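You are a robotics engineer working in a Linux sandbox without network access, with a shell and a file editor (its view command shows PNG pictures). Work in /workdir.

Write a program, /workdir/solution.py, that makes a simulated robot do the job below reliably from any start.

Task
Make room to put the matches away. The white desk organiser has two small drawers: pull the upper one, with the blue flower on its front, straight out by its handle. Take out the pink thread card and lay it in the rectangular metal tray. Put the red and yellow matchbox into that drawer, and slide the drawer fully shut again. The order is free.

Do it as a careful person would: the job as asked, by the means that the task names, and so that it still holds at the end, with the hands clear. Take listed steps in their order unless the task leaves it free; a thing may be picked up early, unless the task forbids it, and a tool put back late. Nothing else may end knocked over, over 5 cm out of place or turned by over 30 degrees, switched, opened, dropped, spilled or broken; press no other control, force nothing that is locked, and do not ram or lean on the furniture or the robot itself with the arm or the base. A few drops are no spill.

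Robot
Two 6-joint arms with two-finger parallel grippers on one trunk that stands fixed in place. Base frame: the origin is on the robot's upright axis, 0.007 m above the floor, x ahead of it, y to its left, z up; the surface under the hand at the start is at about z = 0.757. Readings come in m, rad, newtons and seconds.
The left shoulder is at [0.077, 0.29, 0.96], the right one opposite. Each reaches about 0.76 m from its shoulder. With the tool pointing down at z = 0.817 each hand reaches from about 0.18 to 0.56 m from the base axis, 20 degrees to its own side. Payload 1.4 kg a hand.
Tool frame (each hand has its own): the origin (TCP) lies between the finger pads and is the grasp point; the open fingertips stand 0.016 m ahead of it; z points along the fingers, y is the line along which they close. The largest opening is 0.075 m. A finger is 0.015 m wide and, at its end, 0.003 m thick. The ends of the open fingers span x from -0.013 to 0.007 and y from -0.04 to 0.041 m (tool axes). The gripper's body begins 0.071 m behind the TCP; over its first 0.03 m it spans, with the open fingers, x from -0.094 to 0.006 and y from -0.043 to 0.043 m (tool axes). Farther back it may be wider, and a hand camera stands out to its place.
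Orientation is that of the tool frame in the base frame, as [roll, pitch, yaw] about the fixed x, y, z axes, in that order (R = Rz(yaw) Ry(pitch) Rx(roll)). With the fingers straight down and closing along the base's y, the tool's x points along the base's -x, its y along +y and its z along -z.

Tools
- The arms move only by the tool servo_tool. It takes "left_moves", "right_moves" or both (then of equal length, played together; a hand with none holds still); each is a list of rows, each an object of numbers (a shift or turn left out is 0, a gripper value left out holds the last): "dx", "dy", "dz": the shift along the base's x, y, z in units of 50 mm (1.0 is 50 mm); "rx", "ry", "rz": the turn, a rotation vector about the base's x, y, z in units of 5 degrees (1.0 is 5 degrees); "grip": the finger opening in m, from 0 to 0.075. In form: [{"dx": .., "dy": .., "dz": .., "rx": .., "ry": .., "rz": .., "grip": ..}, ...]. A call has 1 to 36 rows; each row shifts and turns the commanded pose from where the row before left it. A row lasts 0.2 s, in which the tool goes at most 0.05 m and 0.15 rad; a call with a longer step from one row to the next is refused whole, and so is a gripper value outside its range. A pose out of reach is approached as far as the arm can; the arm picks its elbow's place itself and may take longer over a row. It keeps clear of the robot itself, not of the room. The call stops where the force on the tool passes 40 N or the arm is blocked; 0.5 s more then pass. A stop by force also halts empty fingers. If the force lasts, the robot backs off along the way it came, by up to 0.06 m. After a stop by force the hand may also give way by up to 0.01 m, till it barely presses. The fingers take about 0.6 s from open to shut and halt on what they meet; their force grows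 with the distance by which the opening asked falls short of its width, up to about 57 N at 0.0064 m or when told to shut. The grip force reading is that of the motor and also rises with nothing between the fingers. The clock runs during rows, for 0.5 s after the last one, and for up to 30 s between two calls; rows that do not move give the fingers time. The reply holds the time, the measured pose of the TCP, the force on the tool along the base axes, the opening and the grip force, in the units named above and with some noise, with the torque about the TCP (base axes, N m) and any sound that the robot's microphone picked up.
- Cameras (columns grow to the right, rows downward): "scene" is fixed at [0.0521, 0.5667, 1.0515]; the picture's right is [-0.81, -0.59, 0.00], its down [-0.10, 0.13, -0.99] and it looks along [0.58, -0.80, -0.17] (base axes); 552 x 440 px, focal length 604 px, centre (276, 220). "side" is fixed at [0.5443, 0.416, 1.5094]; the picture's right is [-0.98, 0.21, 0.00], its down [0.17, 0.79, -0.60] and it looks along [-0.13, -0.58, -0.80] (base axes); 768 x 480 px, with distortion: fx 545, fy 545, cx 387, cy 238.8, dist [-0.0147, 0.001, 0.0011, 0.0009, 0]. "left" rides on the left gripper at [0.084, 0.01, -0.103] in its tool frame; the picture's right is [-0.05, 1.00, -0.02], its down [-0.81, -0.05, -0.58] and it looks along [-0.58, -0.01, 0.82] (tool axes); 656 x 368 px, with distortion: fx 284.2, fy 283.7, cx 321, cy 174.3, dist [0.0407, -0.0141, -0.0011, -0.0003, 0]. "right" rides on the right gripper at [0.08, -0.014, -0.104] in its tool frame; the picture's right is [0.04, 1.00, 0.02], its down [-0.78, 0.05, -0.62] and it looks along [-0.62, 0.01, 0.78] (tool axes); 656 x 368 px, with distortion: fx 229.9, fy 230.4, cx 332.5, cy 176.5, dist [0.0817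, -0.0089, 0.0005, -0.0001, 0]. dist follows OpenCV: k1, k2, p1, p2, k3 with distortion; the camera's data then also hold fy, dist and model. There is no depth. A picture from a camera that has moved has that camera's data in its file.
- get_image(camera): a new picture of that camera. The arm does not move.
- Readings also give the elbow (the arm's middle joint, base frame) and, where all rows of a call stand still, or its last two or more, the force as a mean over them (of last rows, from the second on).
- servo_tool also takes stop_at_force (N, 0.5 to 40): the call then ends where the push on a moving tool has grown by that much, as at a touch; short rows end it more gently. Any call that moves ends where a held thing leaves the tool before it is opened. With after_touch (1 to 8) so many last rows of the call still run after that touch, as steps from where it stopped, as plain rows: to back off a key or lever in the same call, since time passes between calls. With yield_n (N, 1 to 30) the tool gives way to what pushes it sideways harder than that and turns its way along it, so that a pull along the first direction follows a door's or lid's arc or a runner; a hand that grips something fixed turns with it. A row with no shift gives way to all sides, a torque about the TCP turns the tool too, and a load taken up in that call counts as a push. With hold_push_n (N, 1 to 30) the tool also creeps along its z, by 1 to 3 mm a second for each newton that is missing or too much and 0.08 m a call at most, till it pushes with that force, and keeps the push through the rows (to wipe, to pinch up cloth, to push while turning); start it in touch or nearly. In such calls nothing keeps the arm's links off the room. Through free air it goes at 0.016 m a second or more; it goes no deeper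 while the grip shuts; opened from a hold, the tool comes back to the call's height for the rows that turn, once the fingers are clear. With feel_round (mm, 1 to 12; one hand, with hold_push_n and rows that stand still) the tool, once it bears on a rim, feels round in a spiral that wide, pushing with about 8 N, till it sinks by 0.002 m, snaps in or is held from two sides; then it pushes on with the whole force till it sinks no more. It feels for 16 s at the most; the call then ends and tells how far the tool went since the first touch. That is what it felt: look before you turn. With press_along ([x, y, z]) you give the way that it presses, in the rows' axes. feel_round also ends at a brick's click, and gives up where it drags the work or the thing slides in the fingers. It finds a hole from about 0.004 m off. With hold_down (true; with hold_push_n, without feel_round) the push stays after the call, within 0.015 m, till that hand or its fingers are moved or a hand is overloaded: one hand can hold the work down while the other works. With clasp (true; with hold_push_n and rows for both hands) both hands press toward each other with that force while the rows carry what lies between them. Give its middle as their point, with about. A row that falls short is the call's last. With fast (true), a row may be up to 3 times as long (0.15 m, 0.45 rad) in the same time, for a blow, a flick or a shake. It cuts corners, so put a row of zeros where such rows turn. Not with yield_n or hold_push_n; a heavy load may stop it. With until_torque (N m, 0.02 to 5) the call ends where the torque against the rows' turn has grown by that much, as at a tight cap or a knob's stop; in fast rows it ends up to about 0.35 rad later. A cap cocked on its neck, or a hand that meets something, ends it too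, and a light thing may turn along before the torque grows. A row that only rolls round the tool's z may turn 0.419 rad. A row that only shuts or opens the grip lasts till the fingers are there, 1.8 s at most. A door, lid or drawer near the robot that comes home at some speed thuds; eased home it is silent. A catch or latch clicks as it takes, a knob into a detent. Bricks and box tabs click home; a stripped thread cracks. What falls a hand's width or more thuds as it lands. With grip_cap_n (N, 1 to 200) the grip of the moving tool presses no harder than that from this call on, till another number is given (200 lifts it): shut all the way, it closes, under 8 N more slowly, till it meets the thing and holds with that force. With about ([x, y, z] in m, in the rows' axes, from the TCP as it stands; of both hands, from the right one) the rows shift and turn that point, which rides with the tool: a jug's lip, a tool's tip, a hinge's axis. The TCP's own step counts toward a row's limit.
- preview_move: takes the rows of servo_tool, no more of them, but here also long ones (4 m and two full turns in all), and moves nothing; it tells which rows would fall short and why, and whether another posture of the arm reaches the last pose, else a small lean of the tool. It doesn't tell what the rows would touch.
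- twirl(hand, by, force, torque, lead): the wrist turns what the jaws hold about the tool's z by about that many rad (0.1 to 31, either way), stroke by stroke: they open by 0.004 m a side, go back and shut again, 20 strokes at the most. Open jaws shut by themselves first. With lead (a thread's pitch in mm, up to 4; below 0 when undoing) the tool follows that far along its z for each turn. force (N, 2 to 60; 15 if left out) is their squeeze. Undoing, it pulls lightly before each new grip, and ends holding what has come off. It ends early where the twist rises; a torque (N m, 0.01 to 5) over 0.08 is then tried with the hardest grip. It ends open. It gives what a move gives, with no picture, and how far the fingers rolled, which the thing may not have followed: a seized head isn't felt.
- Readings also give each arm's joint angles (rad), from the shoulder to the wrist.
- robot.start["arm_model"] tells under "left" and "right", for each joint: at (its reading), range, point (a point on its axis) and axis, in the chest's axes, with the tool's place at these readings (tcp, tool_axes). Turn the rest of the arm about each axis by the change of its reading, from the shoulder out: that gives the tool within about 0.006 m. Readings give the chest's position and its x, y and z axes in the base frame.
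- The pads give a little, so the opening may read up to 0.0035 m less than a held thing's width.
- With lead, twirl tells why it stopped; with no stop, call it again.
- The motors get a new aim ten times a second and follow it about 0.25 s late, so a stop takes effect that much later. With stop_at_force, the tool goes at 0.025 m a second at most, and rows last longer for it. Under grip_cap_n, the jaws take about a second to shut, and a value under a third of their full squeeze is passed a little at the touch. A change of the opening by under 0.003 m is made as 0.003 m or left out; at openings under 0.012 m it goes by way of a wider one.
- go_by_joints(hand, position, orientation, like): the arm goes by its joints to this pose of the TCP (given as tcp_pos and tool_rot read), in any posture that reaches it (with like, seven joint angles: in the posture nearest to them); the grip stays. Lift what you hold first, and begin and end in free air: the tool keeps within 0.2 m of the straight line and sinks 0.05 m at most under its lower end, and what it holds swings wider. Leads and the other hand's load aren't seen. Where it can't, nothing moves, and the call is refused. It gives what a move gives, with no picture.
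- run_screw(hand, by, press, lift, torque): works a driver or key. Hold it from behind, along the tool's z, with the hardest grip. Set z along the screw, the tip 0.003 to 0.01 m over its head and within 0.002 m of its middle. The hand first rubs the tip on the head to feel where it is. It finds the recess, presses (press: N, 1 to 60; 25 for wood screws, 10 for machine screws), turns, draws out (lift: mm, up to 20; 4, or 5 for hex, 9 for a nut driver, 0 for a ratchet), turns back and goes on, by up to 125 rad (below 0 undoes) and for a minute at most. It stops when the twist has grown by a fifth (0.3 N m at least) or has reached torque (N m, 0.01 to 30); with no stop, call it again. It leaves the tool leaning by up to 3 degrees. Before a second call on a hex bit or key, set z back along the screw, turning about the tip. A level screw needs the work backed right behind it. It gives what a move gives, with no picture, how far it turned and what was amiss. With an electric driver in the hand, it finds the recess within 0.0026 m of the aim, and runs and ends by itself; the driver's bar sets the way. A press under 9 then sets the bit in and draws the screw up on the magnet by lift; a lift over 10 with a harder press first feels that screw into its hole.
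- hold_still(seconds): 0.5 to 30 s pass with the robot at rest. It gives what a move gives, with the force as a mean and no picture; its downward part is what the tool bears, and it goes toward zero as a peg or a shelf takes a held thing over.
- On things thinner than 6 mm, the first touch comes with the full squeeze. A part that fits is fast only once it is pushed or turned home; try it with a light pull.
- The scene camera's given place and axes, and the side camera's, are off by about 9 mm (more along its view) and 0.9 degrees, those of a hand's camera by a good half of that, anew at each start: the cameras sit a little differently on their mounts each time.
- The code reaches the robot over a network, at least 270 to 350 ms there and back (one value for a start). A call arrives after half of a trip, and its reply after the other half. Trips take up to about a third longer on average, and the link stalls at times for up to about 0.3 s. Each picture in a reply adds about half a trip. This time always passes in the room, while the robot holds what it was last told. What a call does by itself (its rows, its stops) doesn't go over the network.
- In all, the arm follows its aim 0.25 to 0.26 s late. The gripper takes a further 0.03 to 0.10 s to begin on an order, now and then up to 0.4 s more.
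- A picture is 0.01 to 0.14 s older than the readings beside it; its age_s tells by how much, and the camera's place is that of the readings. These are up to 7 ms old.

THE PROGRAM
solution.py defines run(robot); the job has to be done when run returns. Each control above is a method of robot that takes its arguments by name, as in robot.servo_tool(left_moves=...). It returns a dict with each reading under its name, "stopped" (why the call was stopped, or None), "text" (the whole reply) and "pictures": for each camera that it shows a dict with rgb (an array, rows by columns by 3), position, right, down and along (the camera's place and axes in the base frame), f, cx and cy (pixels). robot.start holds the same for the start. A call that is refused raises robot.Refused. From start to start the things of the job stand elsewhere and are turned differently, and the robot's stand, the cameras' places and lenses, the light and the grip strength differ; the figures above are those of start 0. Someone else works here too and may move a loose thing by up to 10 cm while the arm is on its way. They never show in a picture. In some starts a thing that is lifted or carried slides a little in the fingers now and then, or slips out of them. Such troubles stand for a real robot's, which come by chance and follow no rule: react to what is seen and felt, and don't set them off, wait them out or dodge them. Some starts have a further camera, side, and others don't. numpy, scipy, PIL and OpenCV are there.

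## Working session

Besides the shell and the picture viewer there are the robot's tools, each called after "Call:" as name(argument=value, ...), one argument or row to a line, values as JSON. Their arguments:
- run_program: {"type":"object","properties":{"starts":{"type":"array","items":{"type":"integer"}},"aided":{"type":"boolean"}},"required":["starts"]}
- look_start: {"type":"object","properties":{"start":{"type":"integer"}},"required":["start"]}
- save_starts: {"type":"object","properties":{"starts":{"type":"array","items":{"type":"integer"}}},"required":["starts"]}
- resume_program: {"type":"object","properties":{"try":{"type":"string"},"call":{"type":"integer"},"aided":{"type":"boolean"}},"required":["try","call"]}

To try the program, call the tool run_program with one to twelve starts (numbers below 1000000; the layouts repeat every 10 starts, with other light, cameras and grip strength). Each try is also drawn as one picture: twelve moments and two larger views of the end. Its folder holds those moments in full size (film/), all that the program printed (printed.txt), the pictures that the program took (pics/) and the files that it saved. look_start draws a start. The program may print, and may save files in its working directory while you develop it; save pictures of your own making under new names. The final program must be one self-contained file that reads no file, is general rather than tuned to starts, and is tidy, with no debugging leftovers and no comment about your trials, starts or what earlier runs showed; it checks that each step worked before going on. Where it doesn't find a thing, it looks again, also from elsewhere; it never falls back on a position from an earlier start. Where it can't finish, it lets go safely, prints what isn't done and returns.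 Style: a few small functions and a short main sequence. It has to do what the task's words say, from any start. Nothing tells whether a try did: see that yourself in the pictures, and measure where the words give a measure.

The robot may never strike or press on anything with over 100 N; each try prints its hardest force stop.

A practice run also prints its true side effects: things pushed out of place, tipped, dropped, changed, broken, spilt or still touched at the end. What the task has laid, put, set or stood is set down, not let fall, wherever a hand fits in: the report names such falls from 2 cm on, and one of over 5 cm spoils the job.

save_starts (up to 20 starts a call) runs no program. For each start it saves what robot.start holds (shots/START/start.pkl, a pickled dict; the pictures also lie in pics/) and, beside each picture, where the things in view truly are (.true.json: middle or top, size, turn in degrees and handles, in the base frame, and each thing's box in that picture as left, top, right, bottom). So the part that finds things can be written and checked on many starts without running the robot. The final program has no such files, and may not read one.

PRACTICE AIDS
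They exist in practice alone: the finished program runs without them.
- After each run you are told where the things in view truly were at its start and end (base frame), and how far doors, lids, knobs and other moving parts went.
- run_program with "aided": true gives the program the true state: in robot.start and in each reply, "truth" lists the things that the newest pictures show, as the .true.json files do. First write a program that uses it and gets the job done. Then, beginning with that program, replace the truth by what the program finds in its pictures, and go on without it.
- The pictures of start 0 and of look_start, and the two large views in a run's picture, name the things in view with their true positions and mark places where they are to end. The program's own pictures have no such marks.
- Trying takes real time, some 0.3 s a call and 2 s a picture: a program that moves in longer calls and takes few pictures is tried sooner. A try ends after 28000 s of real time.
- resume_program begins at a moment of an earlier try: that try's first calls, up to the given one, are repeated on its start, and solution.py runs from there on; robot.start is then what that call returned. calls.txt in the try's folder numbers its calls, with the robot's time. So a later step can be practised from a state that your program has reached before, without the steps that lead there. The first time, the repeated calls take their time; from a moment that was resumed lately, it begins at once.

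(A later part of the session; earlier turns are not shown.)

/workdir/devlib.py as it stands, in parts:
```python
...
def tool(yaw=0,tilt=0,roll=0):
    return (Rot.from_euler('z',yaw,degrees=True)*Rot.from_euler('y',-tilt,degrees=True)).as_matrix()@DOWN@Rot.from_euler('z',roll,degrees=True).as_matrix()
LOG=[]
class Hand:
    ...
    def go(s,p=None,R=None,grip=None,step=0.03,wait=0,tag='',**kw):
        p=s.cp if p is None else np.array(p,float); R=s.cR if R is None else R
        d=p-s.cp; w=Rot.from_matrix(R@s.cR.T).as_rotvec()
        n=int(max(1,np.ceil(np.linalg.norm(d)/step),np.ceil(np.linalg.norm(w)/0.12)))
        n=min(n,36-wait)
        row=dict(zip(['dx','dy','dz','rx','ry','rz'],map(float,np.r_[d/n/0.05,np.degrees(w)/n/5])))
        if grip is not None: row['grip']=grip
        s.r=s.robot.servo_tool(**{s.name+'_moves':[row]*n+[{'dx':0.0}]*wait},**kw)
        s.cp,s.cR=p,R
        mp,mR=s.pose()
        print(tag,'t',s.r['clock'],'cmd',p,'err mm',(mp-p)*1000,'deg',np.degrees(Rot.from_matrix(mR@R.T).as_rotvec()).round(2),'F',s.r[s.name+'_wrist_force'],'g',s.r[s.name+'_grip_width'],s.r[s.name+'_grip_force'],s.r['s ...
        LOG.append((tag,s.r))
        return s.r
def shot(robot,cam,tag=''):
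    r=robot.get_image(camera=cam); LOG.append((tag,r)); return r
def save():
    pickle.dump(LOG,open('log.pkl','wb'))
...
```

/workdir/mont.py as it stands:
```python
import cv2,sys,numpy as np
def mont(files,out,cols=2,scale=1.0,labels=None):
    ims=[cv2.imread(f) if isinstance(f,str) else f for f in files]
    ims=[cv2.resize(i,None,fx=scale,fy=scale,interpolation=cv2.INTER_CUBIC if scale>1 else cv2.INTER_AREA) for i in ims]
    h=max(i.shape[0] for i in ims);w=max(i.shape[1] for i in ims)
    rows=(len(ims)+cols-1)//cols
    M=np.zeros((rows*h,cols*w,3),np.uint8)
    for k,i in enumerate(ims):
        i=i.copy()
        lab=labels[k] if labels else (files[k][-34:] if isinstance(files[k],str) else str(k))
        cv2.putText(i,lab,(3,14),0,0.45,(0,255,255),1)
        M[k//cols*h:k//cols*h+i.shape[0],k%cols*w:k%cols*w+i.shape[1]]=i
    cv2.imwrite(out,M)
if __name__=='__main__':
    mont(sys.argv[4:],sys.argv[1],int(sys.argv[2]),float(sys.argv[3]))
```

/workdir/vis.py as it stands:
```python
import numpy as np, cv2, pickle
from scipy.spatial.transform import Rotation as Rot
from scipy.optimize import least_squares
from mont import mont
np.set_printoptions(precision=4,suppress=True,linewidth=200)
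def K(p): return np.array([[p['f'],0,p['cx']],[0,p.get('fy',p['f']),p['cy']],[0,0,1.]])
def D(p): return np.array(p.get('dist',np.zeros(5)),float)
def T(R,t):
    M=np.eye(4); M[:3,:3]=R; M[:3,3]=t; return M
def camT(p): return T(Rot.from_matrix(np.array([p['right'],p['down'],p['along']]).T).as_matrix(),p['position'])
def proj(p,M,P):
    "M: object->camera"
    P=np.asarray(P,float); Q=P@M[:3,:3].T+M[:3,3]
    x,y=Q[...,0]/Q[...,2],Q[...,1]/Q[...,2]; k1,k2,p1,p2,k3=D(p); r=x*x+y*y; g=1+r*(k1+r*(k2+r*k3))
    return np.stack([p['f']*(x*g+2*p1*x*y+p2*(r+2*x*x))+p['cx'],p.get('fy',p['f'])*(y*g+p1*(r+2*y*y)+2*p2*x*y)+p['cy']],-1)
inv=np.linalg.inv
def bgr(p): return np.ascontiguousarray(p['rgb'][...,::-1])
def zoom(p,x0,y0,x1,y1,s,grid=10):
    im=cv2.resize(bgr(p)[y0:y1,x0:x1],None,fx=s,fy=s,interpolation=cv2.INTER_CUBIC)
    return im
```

View /workdir/v/a.png

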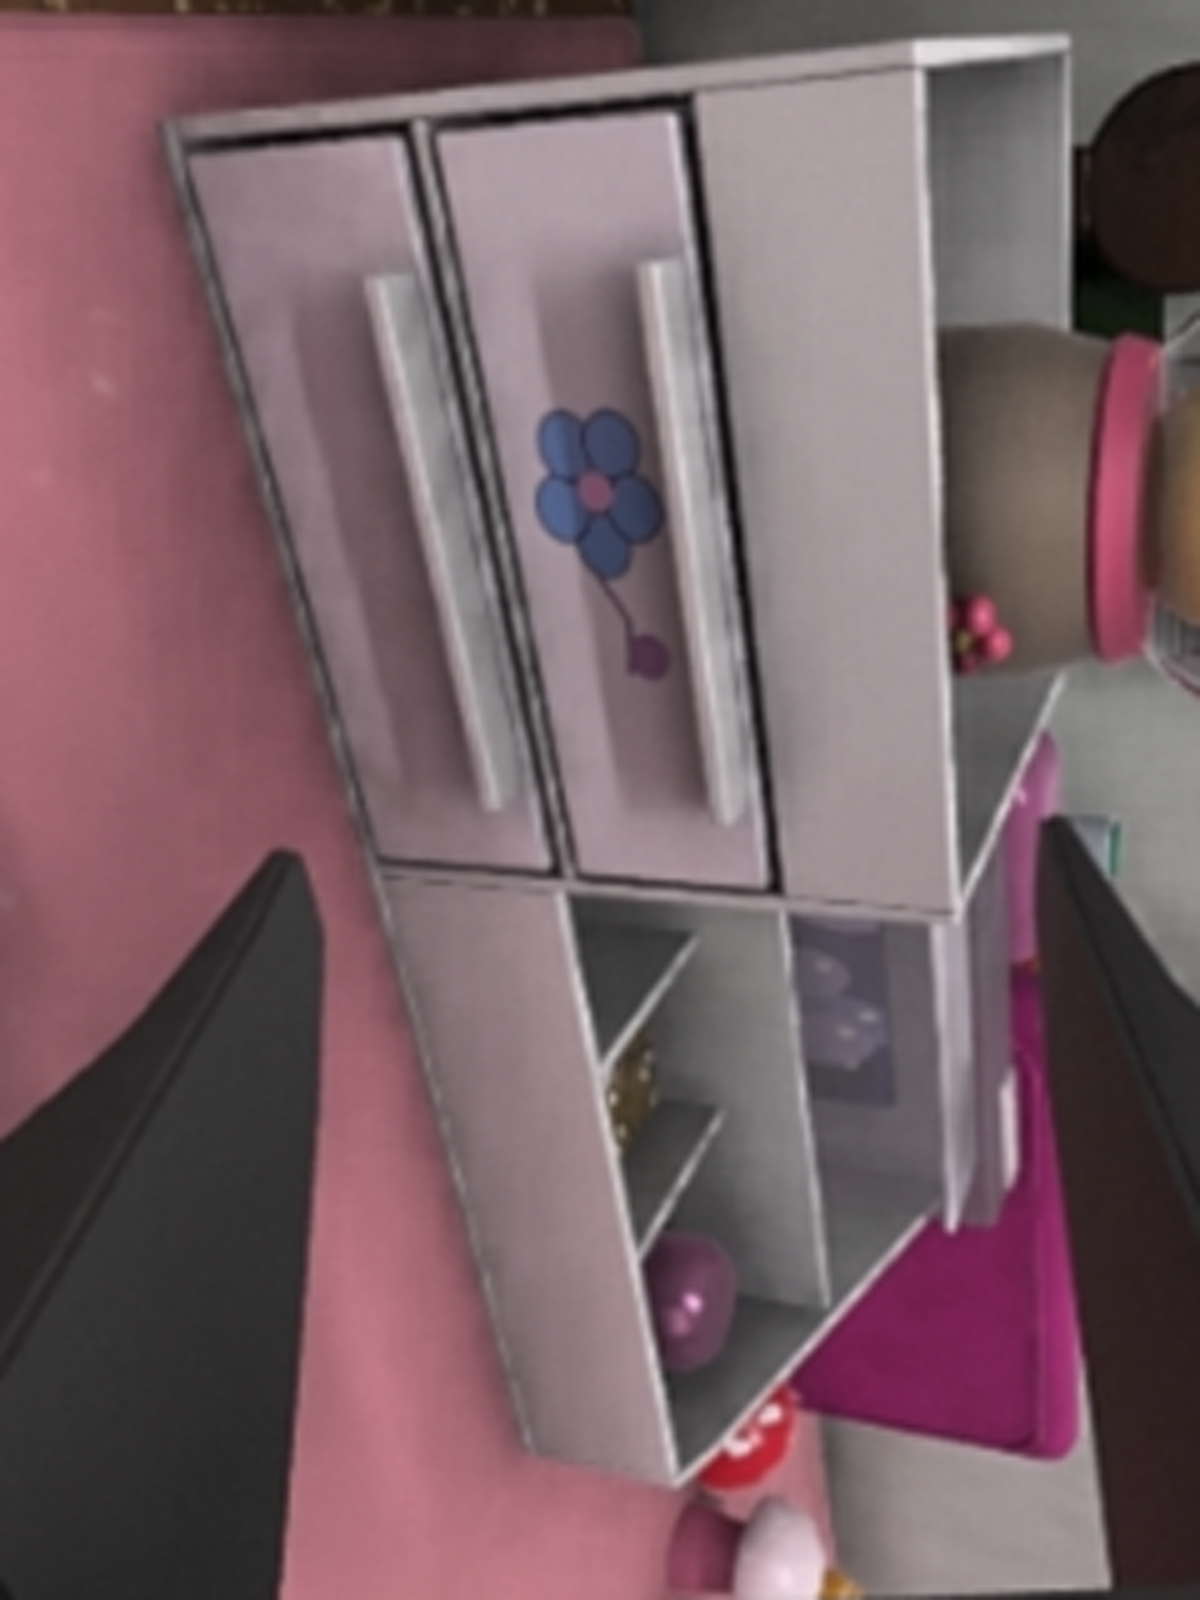

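View /workdir/v/b.png

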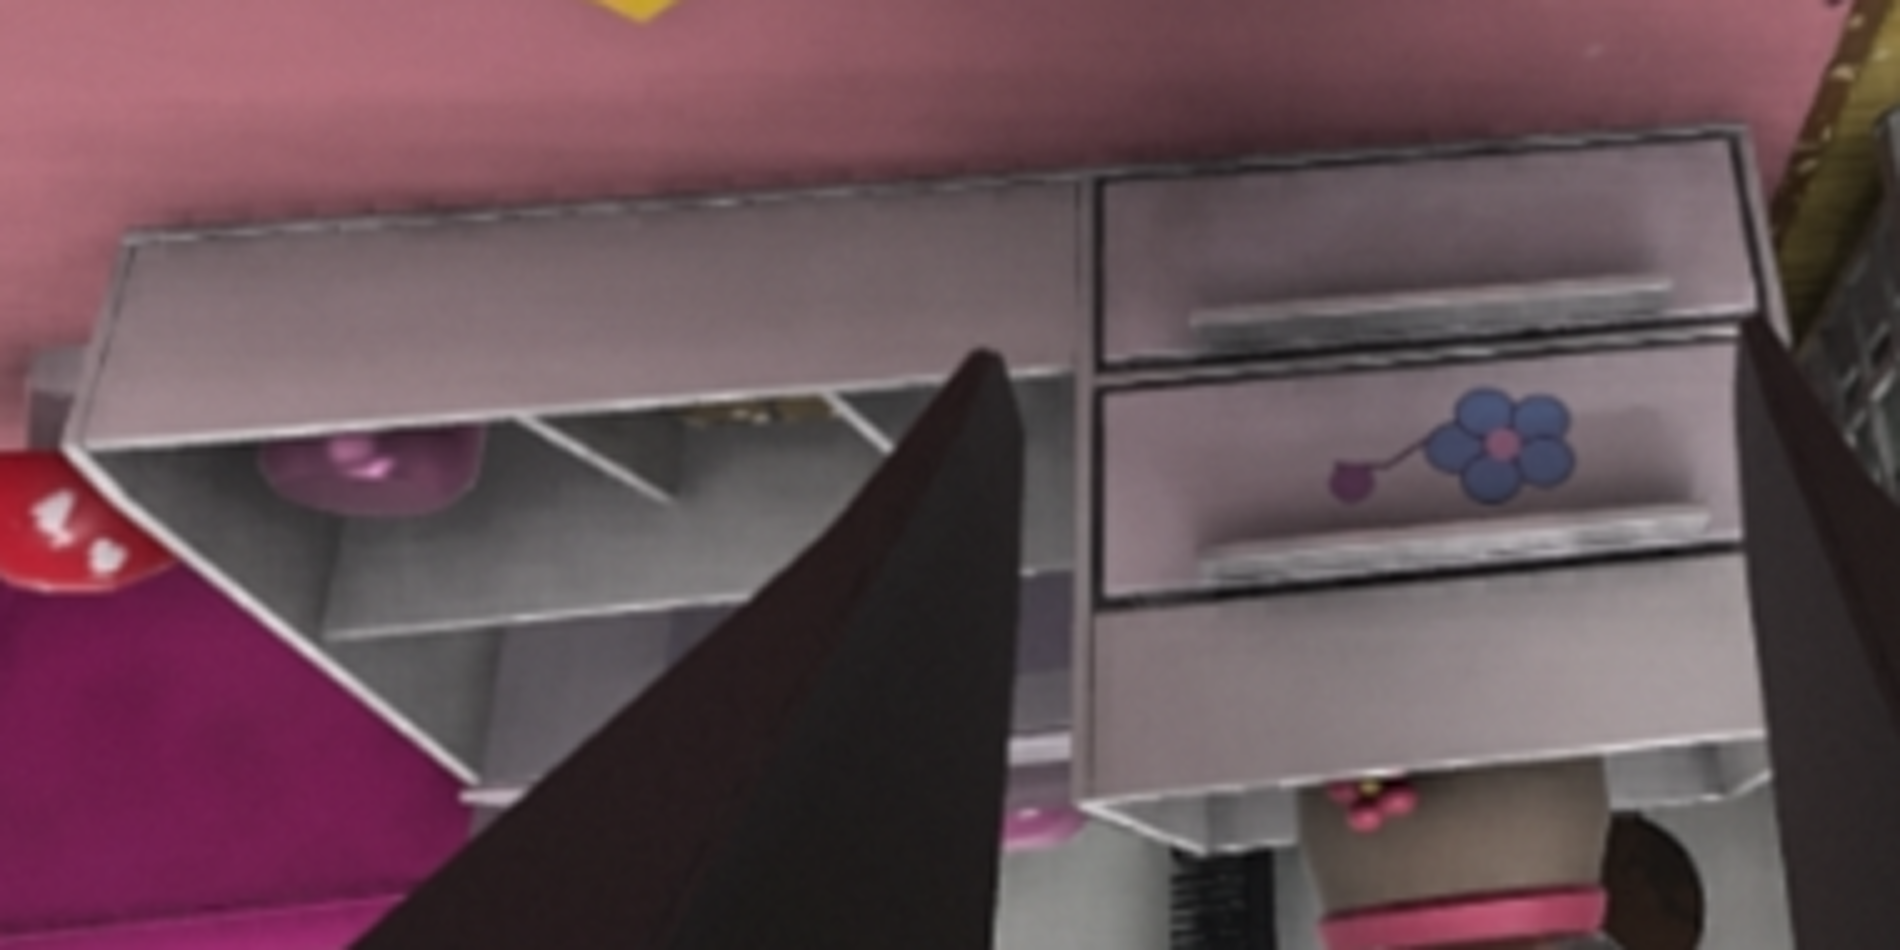

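```bash
cd /workdir; cat > m1.py <<'E'
from vis import *
L=pickle.load(open('runs/002_start0/log.pkl','rb'))
P=[r['pictures']['left'] for t,r in L if 'left' in r.get('pictures',{})]
W=0.065
a={'bl':(165,123),'tl':(910,42),'tlb':(1068,35),'tr':(955,922),'br':(527,1452),'lr':(673,1485),'fl':(596,492),'bud':(648,657),'h1':(638,265),'h2':(722,826),'g1':(367,280),'g2':(487,810)}
b={'bl':(1746,126),'tr':(1073,803),'br':(122,237),'lr':(63,445),'fl':(1501,443),'bud':(1352,482),'h1':(1706,506),'h2':(1199,548),'g1':(1670,277),'g2':(1190,314),'trb':(1203,856)}
ua={k:(np.array(v)+.5)/5-.5+[160,0] for k,v in a.items()}; ub={k:(np.array(v)+.5)/5-.5+[20,100] for k,v in b.items()}
def model(m):
    return {'bl':(0,W,0),'tl':(0,W,.118),'tlb':(.12,W,.118),'tr':(0,m[0],.118),'trb':(.12,m[0],.118),'br':(0,W-.297,0),'lr':(0,W-.297,m[1]),'fl':(0,m[2],m[3]),'bud':(0,m[4],m[5]),'h1':(m[6],m[7],m[9]),'h2':(m[6],m[8],m[9]),'g1':(m[6],m[7],m[9]-.043),'g2':(m[6],m[8],m[9]-.043)}
O=T(Rot.from_euler('z',-6.2,degrees=True).as_matrix(),[0.615,0.1035,0.757])
def M(p,x): return T(Rot.from_rotvec(x[:3]).as_matrix(),x[3:])@inv(camT(p))@O
def res(x):
    md=model(x[12:]); return np.concatenate([proj(p,M(p,xx),md[k])-v for p,u,xx in((P[6],ua,x[:6]),(P[3],ub,x[6:12])) for k,v in u.items()])
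r=least_squares(res,np.r_[np.zeros(12),-.065,.045,.01,.065,-.02,.07,-.012,.04,-.04,.08],x_scale=.01)
print(r.x[12:],r.fun.round(1))
ims=[]
for p,x in((P[6],r.x[:6]),(P[3],r.x[6:12])):
    C=O@inv(M(p,x)); C0=camT(p)
    print('cam err',(C-C0)[:3,3],np.degrees(Rot.from_matrix(C[:3,:3]@C0[:3,:3].T).as_rotvec()))
    Y,Z=np.meshgrid(np.arange(80,-80,-1/6)/1000,np.arange(130,-10,-1/6)/1000)
    uv=proj(p,M(p,x),np.stack([0*Y,Y,Z],-1)).astype(np.float32)
    im=cv2.remap(bgr(p),uv[...,0],uv[...,1],cv2.INTER_CUBIC)
    for k in range(0,160,10):
        cv2.line(im,(k*6,0),(k*6,30),(0,255,0)); cv2.putText(im,str(80-k),(k*6,45),0,.4,(0,255,0))
        cv2.line(im,(0,k*6),(30,k*6),(0,255,0)); cv2.putText(im,str(130-k),(35,k*6),0,.4,(0,255,0))
    ims.append(im)
mont(ims,'v/a.png',2,1)
E
python3 m1.py
```

```text
[-0.0648  0.0402  0.0094  0.063  -0.0178  0.0677 -0.0115  0.0426 -0.043   0.0811] [-0.8  0.3  0.5 -0.2  0.3  0.5  0.1 -0.   0.1 -0.1  0.1 -0.1 -0.  -0.2  0.1 -0.4 -0.  -0.  -1.1 -0.1  0.4  0.4  0.4  0.  -0.4 -0.8  0.7  0.6  0.4 -0.5  0.1 -0.1 -0.2  0.1 -0.4 -0.   0.5 -0.5 -0.3
  0.7  0.  -0.1  0.2  0.3 -0.9  0.2]
cam err [ 0.0034 -0.0022  0.0146] [ 5.2666  1.4073 -0.598 ]
cam err [-0.005   0.0096  0.0023] [ 3.8225  1.5184 -2.4576]
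```

View /workdir/v/a.png

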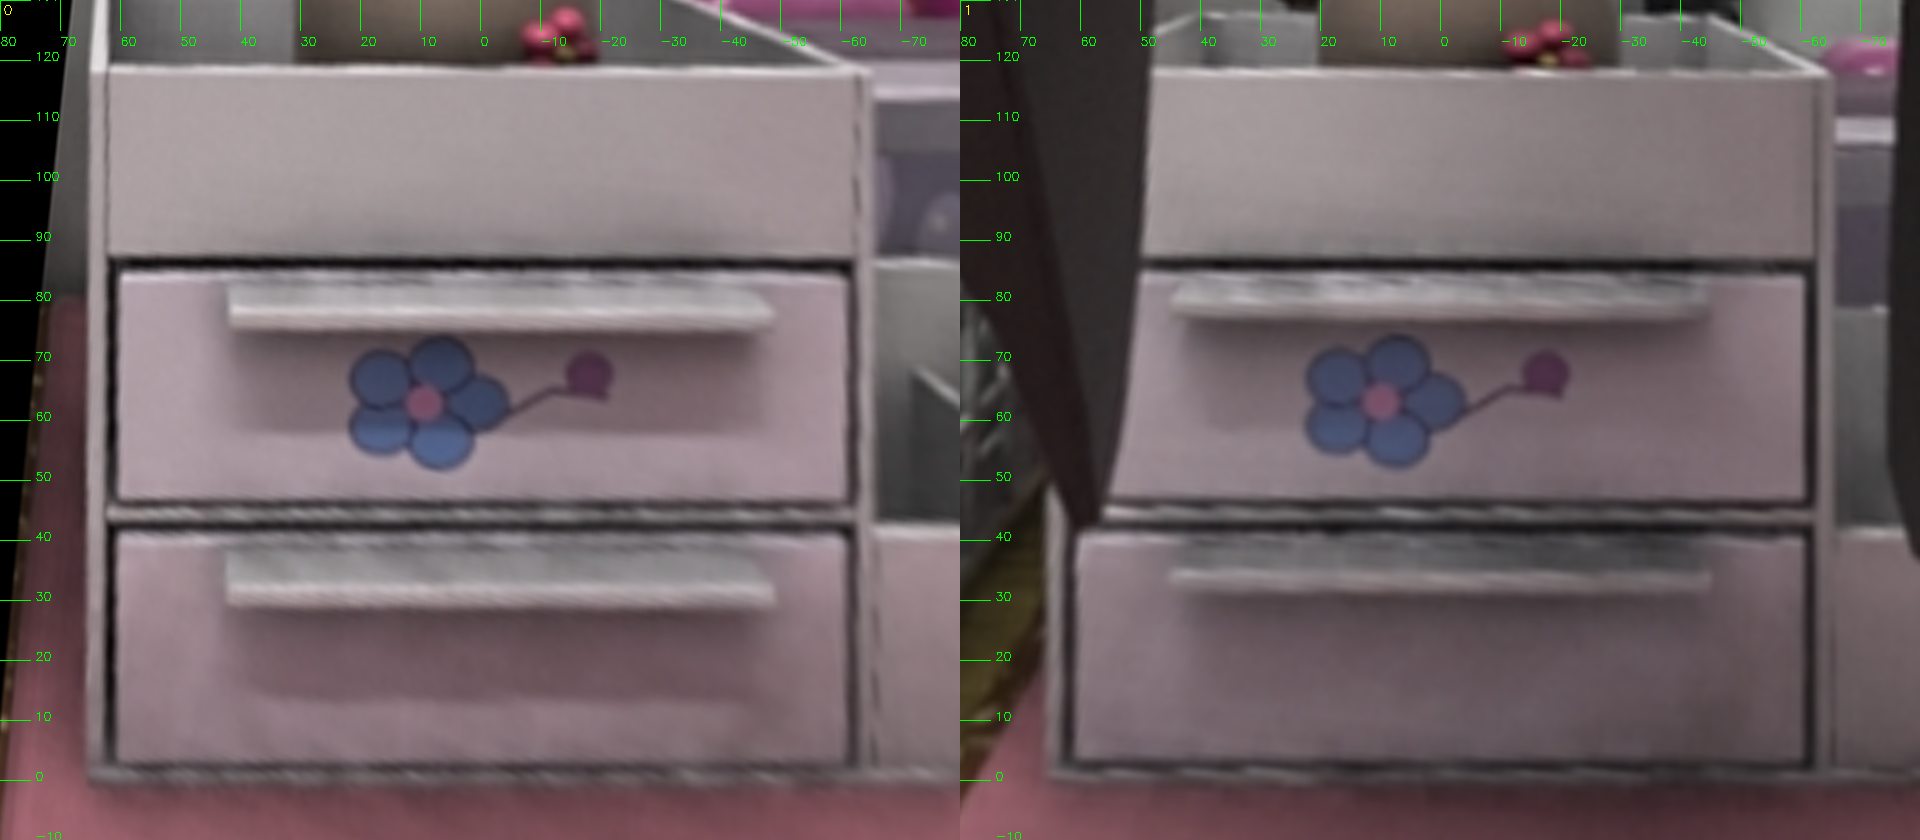

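```bash
cd /workdir; cat > m2.py <<'E'
from vis import *
ims=[]
for i in range(20):
    s=pickle.load(open(f'shots/{i}/start.pkl','rb')); p=s['pictures']['left']
    Tt=T(Rot.from_euler('xyz',s['left_tool_rot']).as_matrix(),s['left_tcp_pos'])
    M=inv(camT(p))@Tt; C=inv(M)
    print(i,C[:3,3],C[:3,2],np.degrees(np.arctan2(-C[0,2],C[2,2])).round(1),C[:3,0],p['f'],p['cx'],p['cy'],p['dist'],s['left_tool_rot'])
    if i<12:
      for sg in(-1,1):
        uv=proj(p,M,[[0,sg*.0375,.016],[0,sg*.0375,0],[0.007,sg*.0375,0],[-0.013,sg*.0375,0]]); x,y=(uv[0]-[30,20]).astype(int)
        im=cv2.resize(bgr(p)[y:y+60,x:x+60],None,fx=5,fy=5,interpolation=cv2.INTER_CUBIC)
        for u in uv: cv2.circle(im,tuple(((u-[x,y]+.5)*5).astype(int)),3,(0,255,0),-1)
        ims.append(im)
mont(ims,'v/a.png',6,1)
E
python3 m2.py
```

```text
0 [ 0.084   0.0097 -0.1029] [-0.5783 -0.0093  0.8157] 35.3 [-0.0457  0.9987 -0.021 ] 284.2 321.0 174.3 [ 0.0407 -0.0141 -0.0011 -0.0003  0.    ] [-3.135, 0.0, 3.142]
1 [ 0.0809  0.0015 -0.1024] [-0.6065 -0.0799  0.791 ] 37.5 [-0.0655  0.9966  0.0505] 243.4 328.3 187.0 [ 0.1    -0.0249 -0.0009  0.0004  0.    ] [-3.138, -0.003, -3.14]
2 [ 0.0807  0.0079 -0.1035] [-0.6245 -0.1044  0.774 ] 38.9 [-0.2018  0.9789 -0.0308] 266.7 330.8 173.4 [ 0.0859 -0.0255  0.0002 -0.0021  0.    ] [-3.141, 0.003, 3.138]
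3 [ 0.0848  0.0087 -0.1046] [-0.6719 -0.0019  0.7407] 42.2 [-0.1208  0.9869 -0.107 ] 265.1 335.0 178.0 [ 0.0627 -0.011   0.     -0.0002  0.    ] [3.13, -0.003, 3.141]
4 [ 0.0818  0.0117 -0.1039] [-0.6608 -0.0734  0.7469] 41.5 [-0.1636  0.9854 -0.0479] 224.7 335.0 182.8 [ 0.1    -0.0279 -0.0009 -0.0016  0.    ] [3.135, 0.007, 3.141]
5 [ 0.0822  0.0033 -0.1041] [-0.6422 -0.0258  0.7661] 40.0 [-0.0831  0.9959 -0.0362] 274.9 320.3 181.1 [ 0.1    -0.0399  0.0009  0.0007  0.    ] [3.136, 0.002, -3.142]
6 [ 0.0881  0.0134 -0.1061] [-0.5557  0.0139  0.8313] 33.8 [-0.0906  0.9929 -0.0772] 287.2 313.1 188.7 [ 0.0831 -0.0275 -0.0006 -0.001   0.    ] [3.138, -0.002, 3.129]
7 [ 0.0833  0.0047 -0.102 ] [-0.5459 -0.009   0.8378] 33.1 [-0.0733  0.9966 -0.0371] 262.8 335.6 185.6 [ 0.067  -0.0224 -0.0008 -0.0004  0.    ] [3.138, 0.002, -3.14]
8 [ 0.0872  0.0027 -0.1053] [-0.6716 -0.0213  0.7406] 42.2 [-0.1394  0.9854 -0.0981] 251.2 333.2 195.0 [ 0.0554 -0.0234  0.0011  0.0006  0.    ] [-3.134, -0.001, -3.14]
9 [ 0.0838  0.0078 -0.106 ] [-0.6572 -0.0426  0.7525] 41.1 [-0.1105  0.9931 -0.0402] 267.6 337.1 189.2 [ 0.0881 -0.0257 -0.     -0.0003  0.    ] [3.14, 0.002, 3.133]
10 [ 0.0796  0.0032 -0.1017] [-0.5737 -0.0974  0.8133] 35.2 [-0.1589  0.9873  0.0061] 262.2 321.2 193.0 [ 0.08   -0.019  -0.0011  0.      0.    ] [3.137, 0.007, 3.142]
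11 [ 0.0844  0.0052 -0.1045] [-0.6463 -0.1033  0.756 ] 40.5 [-0.1757  0.9843 -0.0158] 224.6 336.1 187.5 [ 0.0824 -0.0118 -0.0004  0.0006  0.    ] [-3.138, 0.0, 3.142]
12 [ 0.0844  0.0079 -0.1001] [-0.5789 -0.0903  0.8104] 35.5 [-0.1264  0.9918  0.0202] 267.0 333.7 183.0 [ 0.0664 -0.027   0.0005 -0.0006  0.    ] [3.138, 0.01, -3.141]
13 [ 0.0851  0.0094 -0.1051] [-0.6029 -0.0438  0.7966] 37.1 [-0.0351  0.999   0.0283] 261.9 329.6 192.3 [ 0.0544 -0.0125  0.0006 -0.0006  0.    ] [3.136, 0.01, -3.138]
14 [ 0.0806  0.0077 -0.1046] [-0.5976 -0.1189  0.7929] 37.0 [-0.0868  0.9927  0.0834] 272.8 328.6 180.3 [ 0.0504 -0.0269 -0.0002  0.0013  0.    ] [3.135, 0.003, -3.14]
15 [ 0.0842  0.0115 -0.1025] [-0.632  -0.0709  0.7718] 39.3 [-0.1677  0.9847 -0.0469] 256.2 344.4 186.1 [ 0.0405 -0.0168  0.0003  0.0004  0.    ] [3.136, 0.0, 3.141]
16 [ 0.0856  0.0056 -0.104 ] [-0.6205 -0.0452  0.7829] 38.4 [-0.1248  0.9913 -0.0416] 233.4 335.6 188.7 [0.0511 0.0025 0.0021 0.0001 0.    ] [-3.136, -0.004, 3.14]
17 [ 0.0821  0.0067 -0.1046] [-0.6719 -0.0952  0.7345] 42.5 [-0.1636  0.9863 -0.0218] 279.9 340.2 182.4 [ 0.1    -0.0389  0.0003  0.0005  0.    ] [-3.135, -0.004, -3.14]
18 [ 0.0854  0.0019 -0.1058] [-0.5623 -0.0731  0.8237] 34.3 [-0.0343  0.9973  0.0651] 291.9 337.3 187.6 [ 0.0382 -0.0098 -0.0009  0.0003  0.    ] [-3.142, -0.003, 3.133]
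19 [ 0.0856  0.0041 -0.1047] [-0.6352 -0.1279  0.7617] 39.8 [-0.1598  0.9866  0.0325] 249.3 308.3 174.8 [ 0.0968 -0.0301 -0.0014 -0.0002  0.    ] [3.138, 0.003, -3.142]
```

View /workdir/v/a.png

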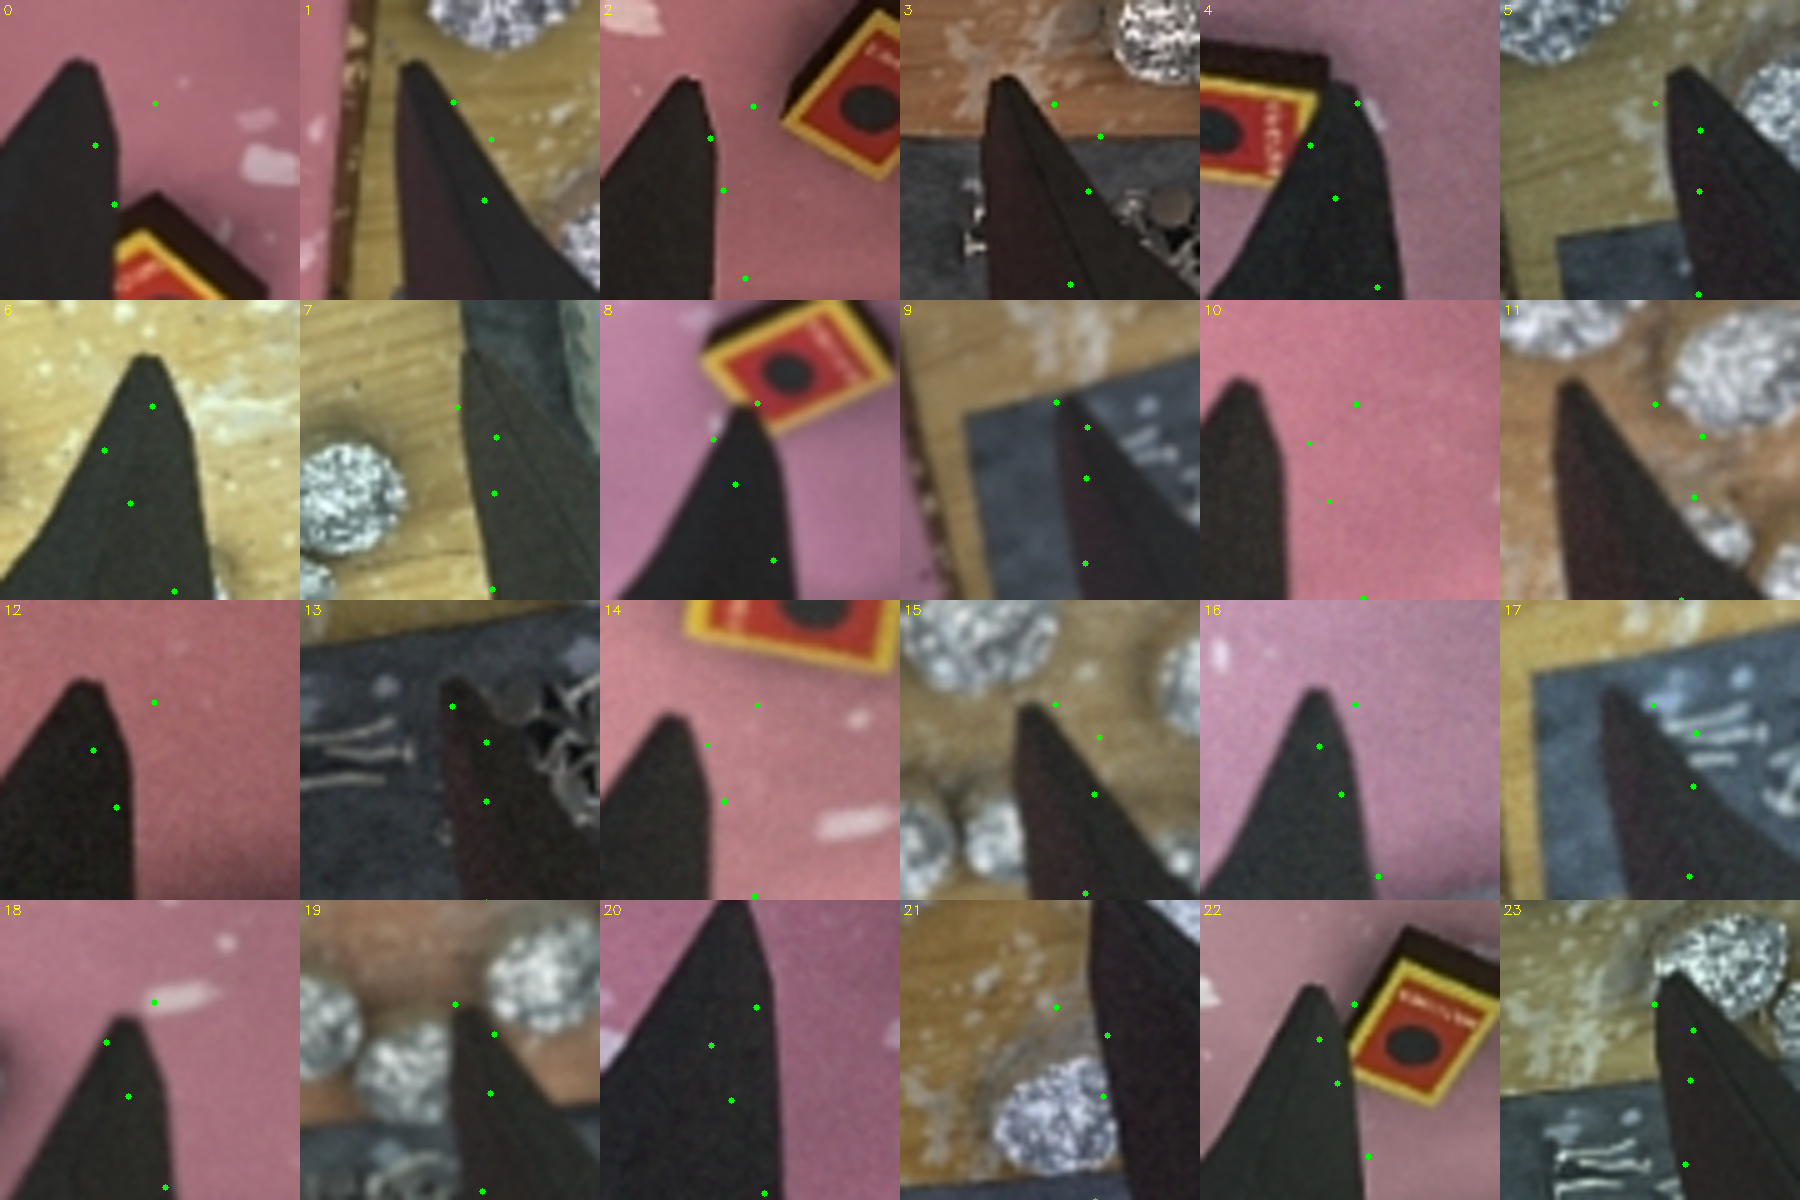

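```bash
cd /workdir; cat > e2.py <<'E'
def run(robot):
    LOG.append(('start',robot.start))
    L=Hand(robot,'left'); R=Hand(robot,'right')
    R.go([0.25,-0.42,1.05],tag='park')
    seen={}
    def note(r):
        for t in r['truth']:
            if 'centre' in t: seen[t['name']]=t
    def view(p,o,tag,**kw):
        L.go(p,tool(*o),tag='move',wait=1,**kw); note(shot(robot,'left',tag))
    note(robot.start)
    try:
        view([0.36,-0.03,1.02],(-15,0,0),'survey')
        view([0.36,0.17,1.02],(0,0,0),'survey')
        view([0.42,0.17,0.96],(0,25,0),'survey')
        h=np.array(seen['upper organiser drawer']['handles'][0])
        for d,o in [([-0.12,0,0.07],(0,5,0)),([-0.1,0,0.08],(0,35,0)),([-0.14,0.08,0.08],(-30,35,0)),([-0.14,-0.12,0.08],(30,35,0)),([-0.1,0,0.03],(0,35,0)),([-0.1,0,0.06],(0,55,45)),([-0.1,0,0.03],(0,72,90))]:
            view(h+d,o,'org')
        view(h+[-0.05,0,0.01],(0,72,90),'org',grip=0.03)
        L.go(h+[-0.12,0,0.08],tool(0,72,90),grip=0.075)
        view(h+[-0.15,0,0.08],(0,30,-30),'org')
        m=seen['matchbox']; c=np.array(m['centre'])
        rad=np.degrees(np.arctan2(c[1]-0.3,c[0]-0.06))
        yaw=(m['yaw']-rad+45)%90-45+rad
        view(c+[0,0,0.12],(yaw,5,0),'box')
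        Rg=tool(yaw,35,0)
        view(c-0.06*Rg[:,2],(yaw,35,0),'box')
        L.go(c+[0,0,0.12])
        c=np.array(seen['cooling tray']['centre'])
        yaw=np.degrees(np.arctan2(c[1]-0.3,c[0]-0.06)); Rg=tool(yaw,35,0)
        view(c-0.16*Rg[:,2],(yaw,20,0),'tray')
        view(c-0.06*Rg[:,2],(yaw,35,0),'tray')
    finally:
        save()
E
cat devlib.py e2.py > solution.py
```

```text
(no output)
```

Call:
run_program(
  starts=[10,1,2,3,4,5,6,7,8,9],
  aided=true,
)

```text
start 10: the program ran to its end; ended at 54 s after 35 calls; force stops 0; side effects: none; picture: runs/003_start10/film.png
truly, at the start (base frame, m): upper organiser drawer middle [0.665, 0.098, 0.818], slid to 0.0 (shut 0.0, open 0.085); pink thread card middle [0.657, 0.092, 0.817], turned -84.0 degrees; candle tray top [0.416, -0.21, 0.764], turned 1.0 degrees; matchbox middle [0.499, 0.013, 0.77], turned -62.0 degrees; foil mould middle [0.414, 0.243, 0.763], turned -75.0 degrees; foil mould middle [0.359, 0.288, 0.763], turned 34.0 degrees; cooling tray middle [0.416, -0.21, 0.768], turned 1.0 degrees; foil mould middle [0.453, 0.311, 0.763], turned -111.0 degrees; foil mould middle [0.507, 0.28, 0.763], turned 157.0 degrees; tabbed wick middle [0.56, 0.258, 0.761], turned 148.0 degrees; foil mould middle [0.515, 0.334, 0.763], turned 13.0 degrees; foil mould middle [0.445, 0.396, 0.763], turned -75.0 degrees; foil mould middle [0.488, 0.378, 0.763], turned 49.0 degrees; tabbed wick middle [0.573, 0.255, 0.763], turned -14.0 degrees; wax-filled foil mould middle [0.389, 0.43, 0.763], turned 87.0 degrees; tabbed wick middle [0.568, 0.266, 0.761], turned 35.0 degrees
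truly, at the end (base frame, m): upper organiser drawer middle [0.665, 0.098, 0.818], slid to 0.0 (shut 0.0, open 0.085); pink thread card middle [0.657, 0.092, 0.817], turned -84.0 degrees; candle tray top [0.416, -0.21, 0.764], turned 1.0 degrees; matchbox middle [0.499, 0.013, 0.77], turned -62.0 degrees; cooling tray middle [0.416, -0.21, 0.768], turned 1.0 degrees; pink lip balm pot middle [0.627, -0.106, 0.782], turned -96.0 degrees; small ink pad middle [0.63, -0.076, 0.773], turned -96.0 degrees; paper clip box middle [0.634, -0.037, 0.774], turned -96.0 degrees; red toadstool figurine middle [0.643, -0.18, 0.783], turned -62.0 degrees; sponge middle [0.285, -0.427, 0.776]; clear card case middle [0.684, -0.041, 0.815], turned -96.0 degrees; black toadstool figurine middle [0.584, -0.314, 0.783], turned 30.0 degrees; pink toadstool figurine middle [0.641, -0.255, 0.783], turned -56.0 degrees; desk organiser middle [0.666, 0.014, 0.819], turned -96.0 degrees; lower organiser drawer middle [0.665, 0.098, 0.775], slid to 0.0 (shut 0.0, open 0.085); plastic wax scraper middle [0.361, -0.516, 0.767], turned 74.0 degrees
truly, parts that move: upper organiser drawer slides from 0 (shut) to 85 (open) mm: 0 at the start, 0 to 0 on the way, 0 at the end; lower organiser drawer slides from 0 (shut) to 85 (open) mm: 0 at the start, 0 to 0 on the way, 0 at the end
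park t 2.9 cmd [ 0.25 -0.42  1.05] err mm [  8.3  42.  -16.2] deg [-0.52  0.4  -0.17] F [1.4, 0.5, 0.9] g 0.075 0.2 None []
move t 4.8 cmd [ 0.36 -0.03  1.02] err mm [ -6.4  96.5 -27.6] deg [-0.21 -0.54  6.08] F [-7.1, 5.3, -3.1] g 0.075 0.0 None []
move t 7.9 cmd [0.36 0.17 1.02] err mm [ -6.8  92.  -30.5] deg [ 0.33 -0.1   6.11] F [6.8, -0.4, 3.4] g 0.075 0.1 None []
move t 10.3 cmd [0.42 0.17 0.96] err mm [ -9.   90.8 -31.2] deg [-3.02  0.24  5.64] F [3.6, -1.3, 1.3] g 0.075 0.1 None []
move t 12.7 cmd [0.489 0.104 0.912] err mm [ -6.3  92.3 -24.7] deg [-0.43 -1.1   6.17] F [-7.0, 2.1, -1.1] g 0.075 0.2 None []
move t 15.2 cmd [0.509 0.104 0.922] err mm [ -8.   92.7 -33.4] deg [-3.47  0.56  5.4 ] F [3.7, -1.4, -0.7] g 0.075 0.1 None []
move t 17.8 cmd [0.469 0.184 0.922] err mm [ -4.5  93.2 -31.9] deg [-3.19  1.11  5.37] F [4.3, 0.3, -0.3] g 0.075 0.0 None []
move t 21.2 cmd [ 0.469 -0.016  0.922] err mm [-10.1  91.8 -27.2] deg [-3.18 -2.14  4.94] F [-4.2, 4.0, -1.0] g 0.075 0.1 None []
move t 23.8 cmd [0.509 0.104 0.872] err mm [ -7.7  93.6 -29.3] deg [-3.25 -0.28  5.19] F [2.0, 0.0, 0.0] g 0.075 0.0 None []
move t 26.9 cmd [0.509 0.104 0.902] err mm [ -7.7  92.5 -33.3] deg [-4.91  0.41  3.47] F [5.3, -1.1, -1.7] g 0.075 0.0 None []
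move t 29.9 cmd [0.509 0.104 0.872] err mm [ -4.9  92.6 -25.1] deg [-6.3  -0.15  1.67] F [1.4, -0.3, 2.7] g 0.075 0.1 None []
move t 31.9 cmd [0.559 0.104 0.852] err mm [ -6.2  91.  -23.8] deg [-6.35 -0.99  1.44] F [-3.5, 0.1, 3.1] g 0.0301 0.0 None []
 t 34.3 cmd [0.489 0.104 0.922] err mm [ -4.4  92.3 -32.1] deg [-5.78 -0.29  1.23] F [3.8, -0.9, -5.6] g 0.0747 0.2 None []
move t 39.1 cmd [0.459 0.104 0.922] err mm [-10.   92.  -36.8] deg [-2.03  0.34  4.93] F [0.7, -0.6, -2.5] g 0.0747 0.0 None []
move t 43.5 cmd [0.499 0.013 0.89 ] err mm [ -6.7  92.5 -26.9] deg [-1.06 -0.21  6.47] F [-12.4, 6.1, -1.1] g 0.0747 0.0 None []
move t 46.0 cmd [0.4828 0.0434 0.8191] err mm [ -6.0433  91.0137 -34.5491] deg [-1.59  3.31  5.05] F [3.2, -1.6, -0.7] g 0.0747 0.1 None []
 t 48.0 cmd [0.499 0.013 0.89 ] err mm [-10.6  92.1 -38.3] deg [-1.73  3.95  4.92] F [-5.2, 2.2, -1.7] g 0.0747 0.0 None []
move t 50.5 cmd [ 0.3635 -0.1347  0.8991] err mm [ -9.2712  94.348  -29.0643] deg [-2.1   1.2   5.46] F [-3.2, 3.7, -0.6] g 0.0747 0.0 None []
move t 52.9 cmd [ 0.3963 -0.1818  0.8171] err mm [ -4.1017  92.1805 -24.2491] deg [-2.49  2.    5.28] F [2.7, -3.2, -0.4] g 0.0747 0.0 None []

start 1: the program ran to its end; ended at 52 s after 35 calls; force stops 0; side effects: none; picture: runs/003_start1/film.png
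truly, at the start (base frame, m): upper organiser drawer middle [0.626, 0.163, 0.814], slid to 0.0 (shut 0.0, open 0.085); pink thread card middle [0.619, 0.156, 0.813], turned -78.0 degrees; candle tray top [0.463, -0.059, 0.76], turned 1.0 degrees; matchbox middle [0.453, 0.159, 0.766], turned -131.0 degrees; foil mould middle [0.387, 0.298, 0.759], turned -64.0 degrees; foil mould middle [0.269, 0.313, 0.759], turned 95.0 degrees; foil mould middle [0.362, 0.359, 0.759], turned -124.0 degrees; foil mould middle [0.438, 0.337, 0.759], turned 137.0 degrees; tabbed wick middle [0.51, 0.302, 0.757], turned 153.0 degrees; cooling tray middle [0.463, -0.059, 0.764], turned 1.0 degrees; tabbed wick middle [0.524, 0.3, 0.759], turned -9.0 degrees; foil mould middle [0.459, 0.374, 0.759], turned 18.0 degrees; tabbed wick middle [0.518, 0.311, 0.757], turned 40.0 degrees; flower snow globe middle [0.617, 0.159, 0.906], turned -90.0 degrees; tabbed wick middle [0.512, 0.341, 0.766], turned -5.0 degrees; tabbed wick middle [0.517, 0.357, 0.756], turned 94.0 degrees
truly, at the end (base frame, m): upper organiser drawer middle [0.626, 0.163, 0.814], slid to 0.0 (shut 0.0, open 0.085); candle tray top [0.463, -0.059, 0.76], turned 1.0 degrees; matchbox middle [0.453, 0.159, 0.766], turned -131.0 degrees; upper organiser drawer top [0.632, 0.163, 0.805], turned -90.0 degrees; cooling tray middle [0.463, -0.059, 0.764], turned 1.0 degrees; paper clip box middle [0.61, 0.025, 0.77], turned -90.0 degrees; small ink pad middle [0.61, -0.014, 0.769], turned -90.0 degrees; pink lip balm pot middle [0.611, -0.044, 0.778], turned -90.0 degrees; desk organiser middle [0.637, 0.079, 0.815], turned -90.0 degrees; lower organiser drawer middle [0.626, 0.163, 0.771], slid to 0.0 (shut 0.0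, open 0.085); clear card case middle [0.66, 0.027, 0.811], turned -90.0 degrees; flower snow globe middle [0.617, 0.159, 0.906], turned -90.0 degrees; foil mould middle [0.387, 0.298, 0.759], turned -64.0 degrees; tabbed wick middle [0.51, 0.302, 0.757], turned 153.0 degrees; tabbed wick middle [0.524, 0.3, 0.759], turned -9.0 degrees; sponge middle [0.296, -0.403, 0.772]
truly, parts that move: upper organiser drawer slides from 0 (shut) to 85 (open) mm: 0 at the start, 0 to 0 on the way, 0 at the end; lower organiser drawer slides from 0 (shut) to 85 (open) mm: 0 at the start, 0 to 0 on the way, 0 at the end
park t 3.1 cmd [ 0.25 -0.42  1.05] err mm [  2.5  64.8 -18.5] deg [-0.7  -0.   -0.11] F [0.1, 0.8, -0.3] g 0.0751 0.1 None []
move t 5.2 cmd [ 0.36 -0.03  1.02] err mm [-10.6  93.4 -27.4] deg [-0.68 -0.27  5.8 ] F [-5.4, 4.5, -3.3] g 0.0751 0.0 None []
move t 8.1 cmd [0.36 0.17 1.02] err mm [ -7.6  90.5 -31.9] deg [0.08 0.29 5.71] F [7.3, -0.4, 3.2] g 0.0751 0.1 None []
move t 10.5 cmd [0.42 0.17 0.96] err mm [ -7.8  90.6 -32.9] deg [-2.92  0.31  5.29] F [3.6, -0.3, 0.6] g 0.0751 0.0 None []
move t 12.6 cmd [0.45  0.163 0.908] err mm [-10.9  91.4 -27.6] deg [-0.41 -0.52  5.67] F [-5.6, 0.4, -0.8] g 0.0751 0.1 None []
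move t 15.1 cmd [0.47  0.163 0.918] err mm [ -8.6  92.7 -31.2] deg [-3.88  0.88  4.98] F [4.0, 0.4, 0.2] g 0.0751 0.1 None []
move t 17.7 cmd [0.43  0.243 0.918] err mm [ -9.3  90.6 -31.2] deg [-3.14  2.    4.65] F [-2.0, -2.1, -0.9] g 0.0751 0.1 None []
move t 21.0 cmd [0.43  0.043 0.918] err mm [ -9.3  91.2 -27.3] deg [-3.69 -1.98  4.38] F [-3.8, 4.8, -0.6] g 0.0751 0.1 None []
move t 23.5 cmd [0.47  0.163 0.868] err mm [ -7.2  91.9 -24.7] deg [-3.42 -0.52  5.  ] F [-1.0, -1.1, 1.7] g 0.0751 0.1 None []
move t 26.7 cmd [0.47  0.163 0.898] err mm [ -8.3  92.2 -31.5] deg [-5.03  0.59  3.52] F [3.0, -0.2, -0.1] g 0.0751 0.1 None []
move t 29.6 cmd [0.47  0.163 0.868] err mm [ -8.5  91.9 -27.5] deg [-5.79  0.19  1.89] F [0.6, 0.9, 2.6] g 0.0751 0.1 None []
move t 31.6 cmd [0.52  0.163 0.848] err mm [ -9.5  90.4 -24.6] deg [-6.12 -0.5   1.92] F [-2.1, -0.7, 2.6] g 0.0302 0.1 None []
 t 33.7 cmd [0.45  0.163 0.918] err mm [ -5.3  90.4 -28.2] deg [-5.67 -0.07  1.5 ] F [2.6, 0.2, -3.9] g 0.0751 0.2 None []
move t 38.5 cmd [0.42  0.163 0.918] err mm [-10.5  90.7 -29.7] deg [-2.73 -0.47  4.67] F [-3.8, 0.1, -0.7] g 0.0751 0.0 None []
move t 42.4 cmd [0.453 0.159 0.886] err mm [-10.7  90.8 -27.2] deg [-0.94  0.24  6.11] F [-8.4, 1.2, -0.8] g 0.0751 0.1 None []
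move t 44.9 cmd [0.427  0.1816 0.8151] err mm [ -9.927   89.322  -33.0491] deg [-2.31  2.92  4.5 ] F [2.8, -0.8, -1.6] g 0.0751 0.0 None []
 t 46.9 cmd [0.453 0.159 0.886] err mm [-11.3  91.8 -35.1] deg [-2.79  2.99  4.43] F [-0.7, 1.2, -3.3] g 0.0751 0.1 None []
move t 49.1 cmd [0.3945 0.002  0.8951] err mm [-10.0743  90.456  -28.5643] deg [-2.18  1.02  4.93] F [-3.6, 2.7, -0.5] g 0.0751 0.0 None []
move t 51.4 cmd [ 0.4373 -0.0361  0.8131] err mm [ -8.6029  92.5085 -24.2491] deg [-2.56  1.79  4.69] F [-2.5, 2.7, 3.3] g 0.0751 0.0 None []

start 2: the program ran to its end; ended at 53 s after 35 calls; force stops 0; side effects: none; picture: runs/003_start2/film.png
truly, at the start (base frame, m): upper organiser drawer middle [0.626, 0.283, 0.829], slid to 0.0 (shut 0.0, open 0.085); pink thread card middle [0.62, 0.275, 0.828], turned -72.0 degrees; candle tray top [0.342, -0.023, 0.775], turned 135.0 degrees; matchbox middle [0.424, 0.167, 0.781], turned 161.0 degrees; cooling tray middle [0.342, -0.023, 0.779], turned 135.0 degrees; foil mould middle [0.276, 0.354, 0.774], turned 52.0 degrees; foil mould middle [0.378, 0.366, 0.774], turned -70.0 degrees; foil mould middle [0.327, 0.443, 0.774], turned -162.0 degrees; foil mould middle [0.422, 0.431, 0.774], turned 146.0 degrees; tabbed wick middle [0.485, 0.417, 0.772], turned 160.0 degrees; foil mould middle [0.426, 0.482, 0.774], turned 25.0 degrees; tabbed wick middle [0.499, 0.417, 0.773], turned -3.0 degrees; foil mould middle [0.345, 0.529, 0.774], turned -63.0 degrees; tabbed wick middle [0.491, 0.426, 0.772], turned 47.0 degrees; foil mould middle [0.39, 0.519, 0.774], turned 61.0 degrees; tabbed wick middle [0.482, 0.455, 0.78], turned 2.0 degrees
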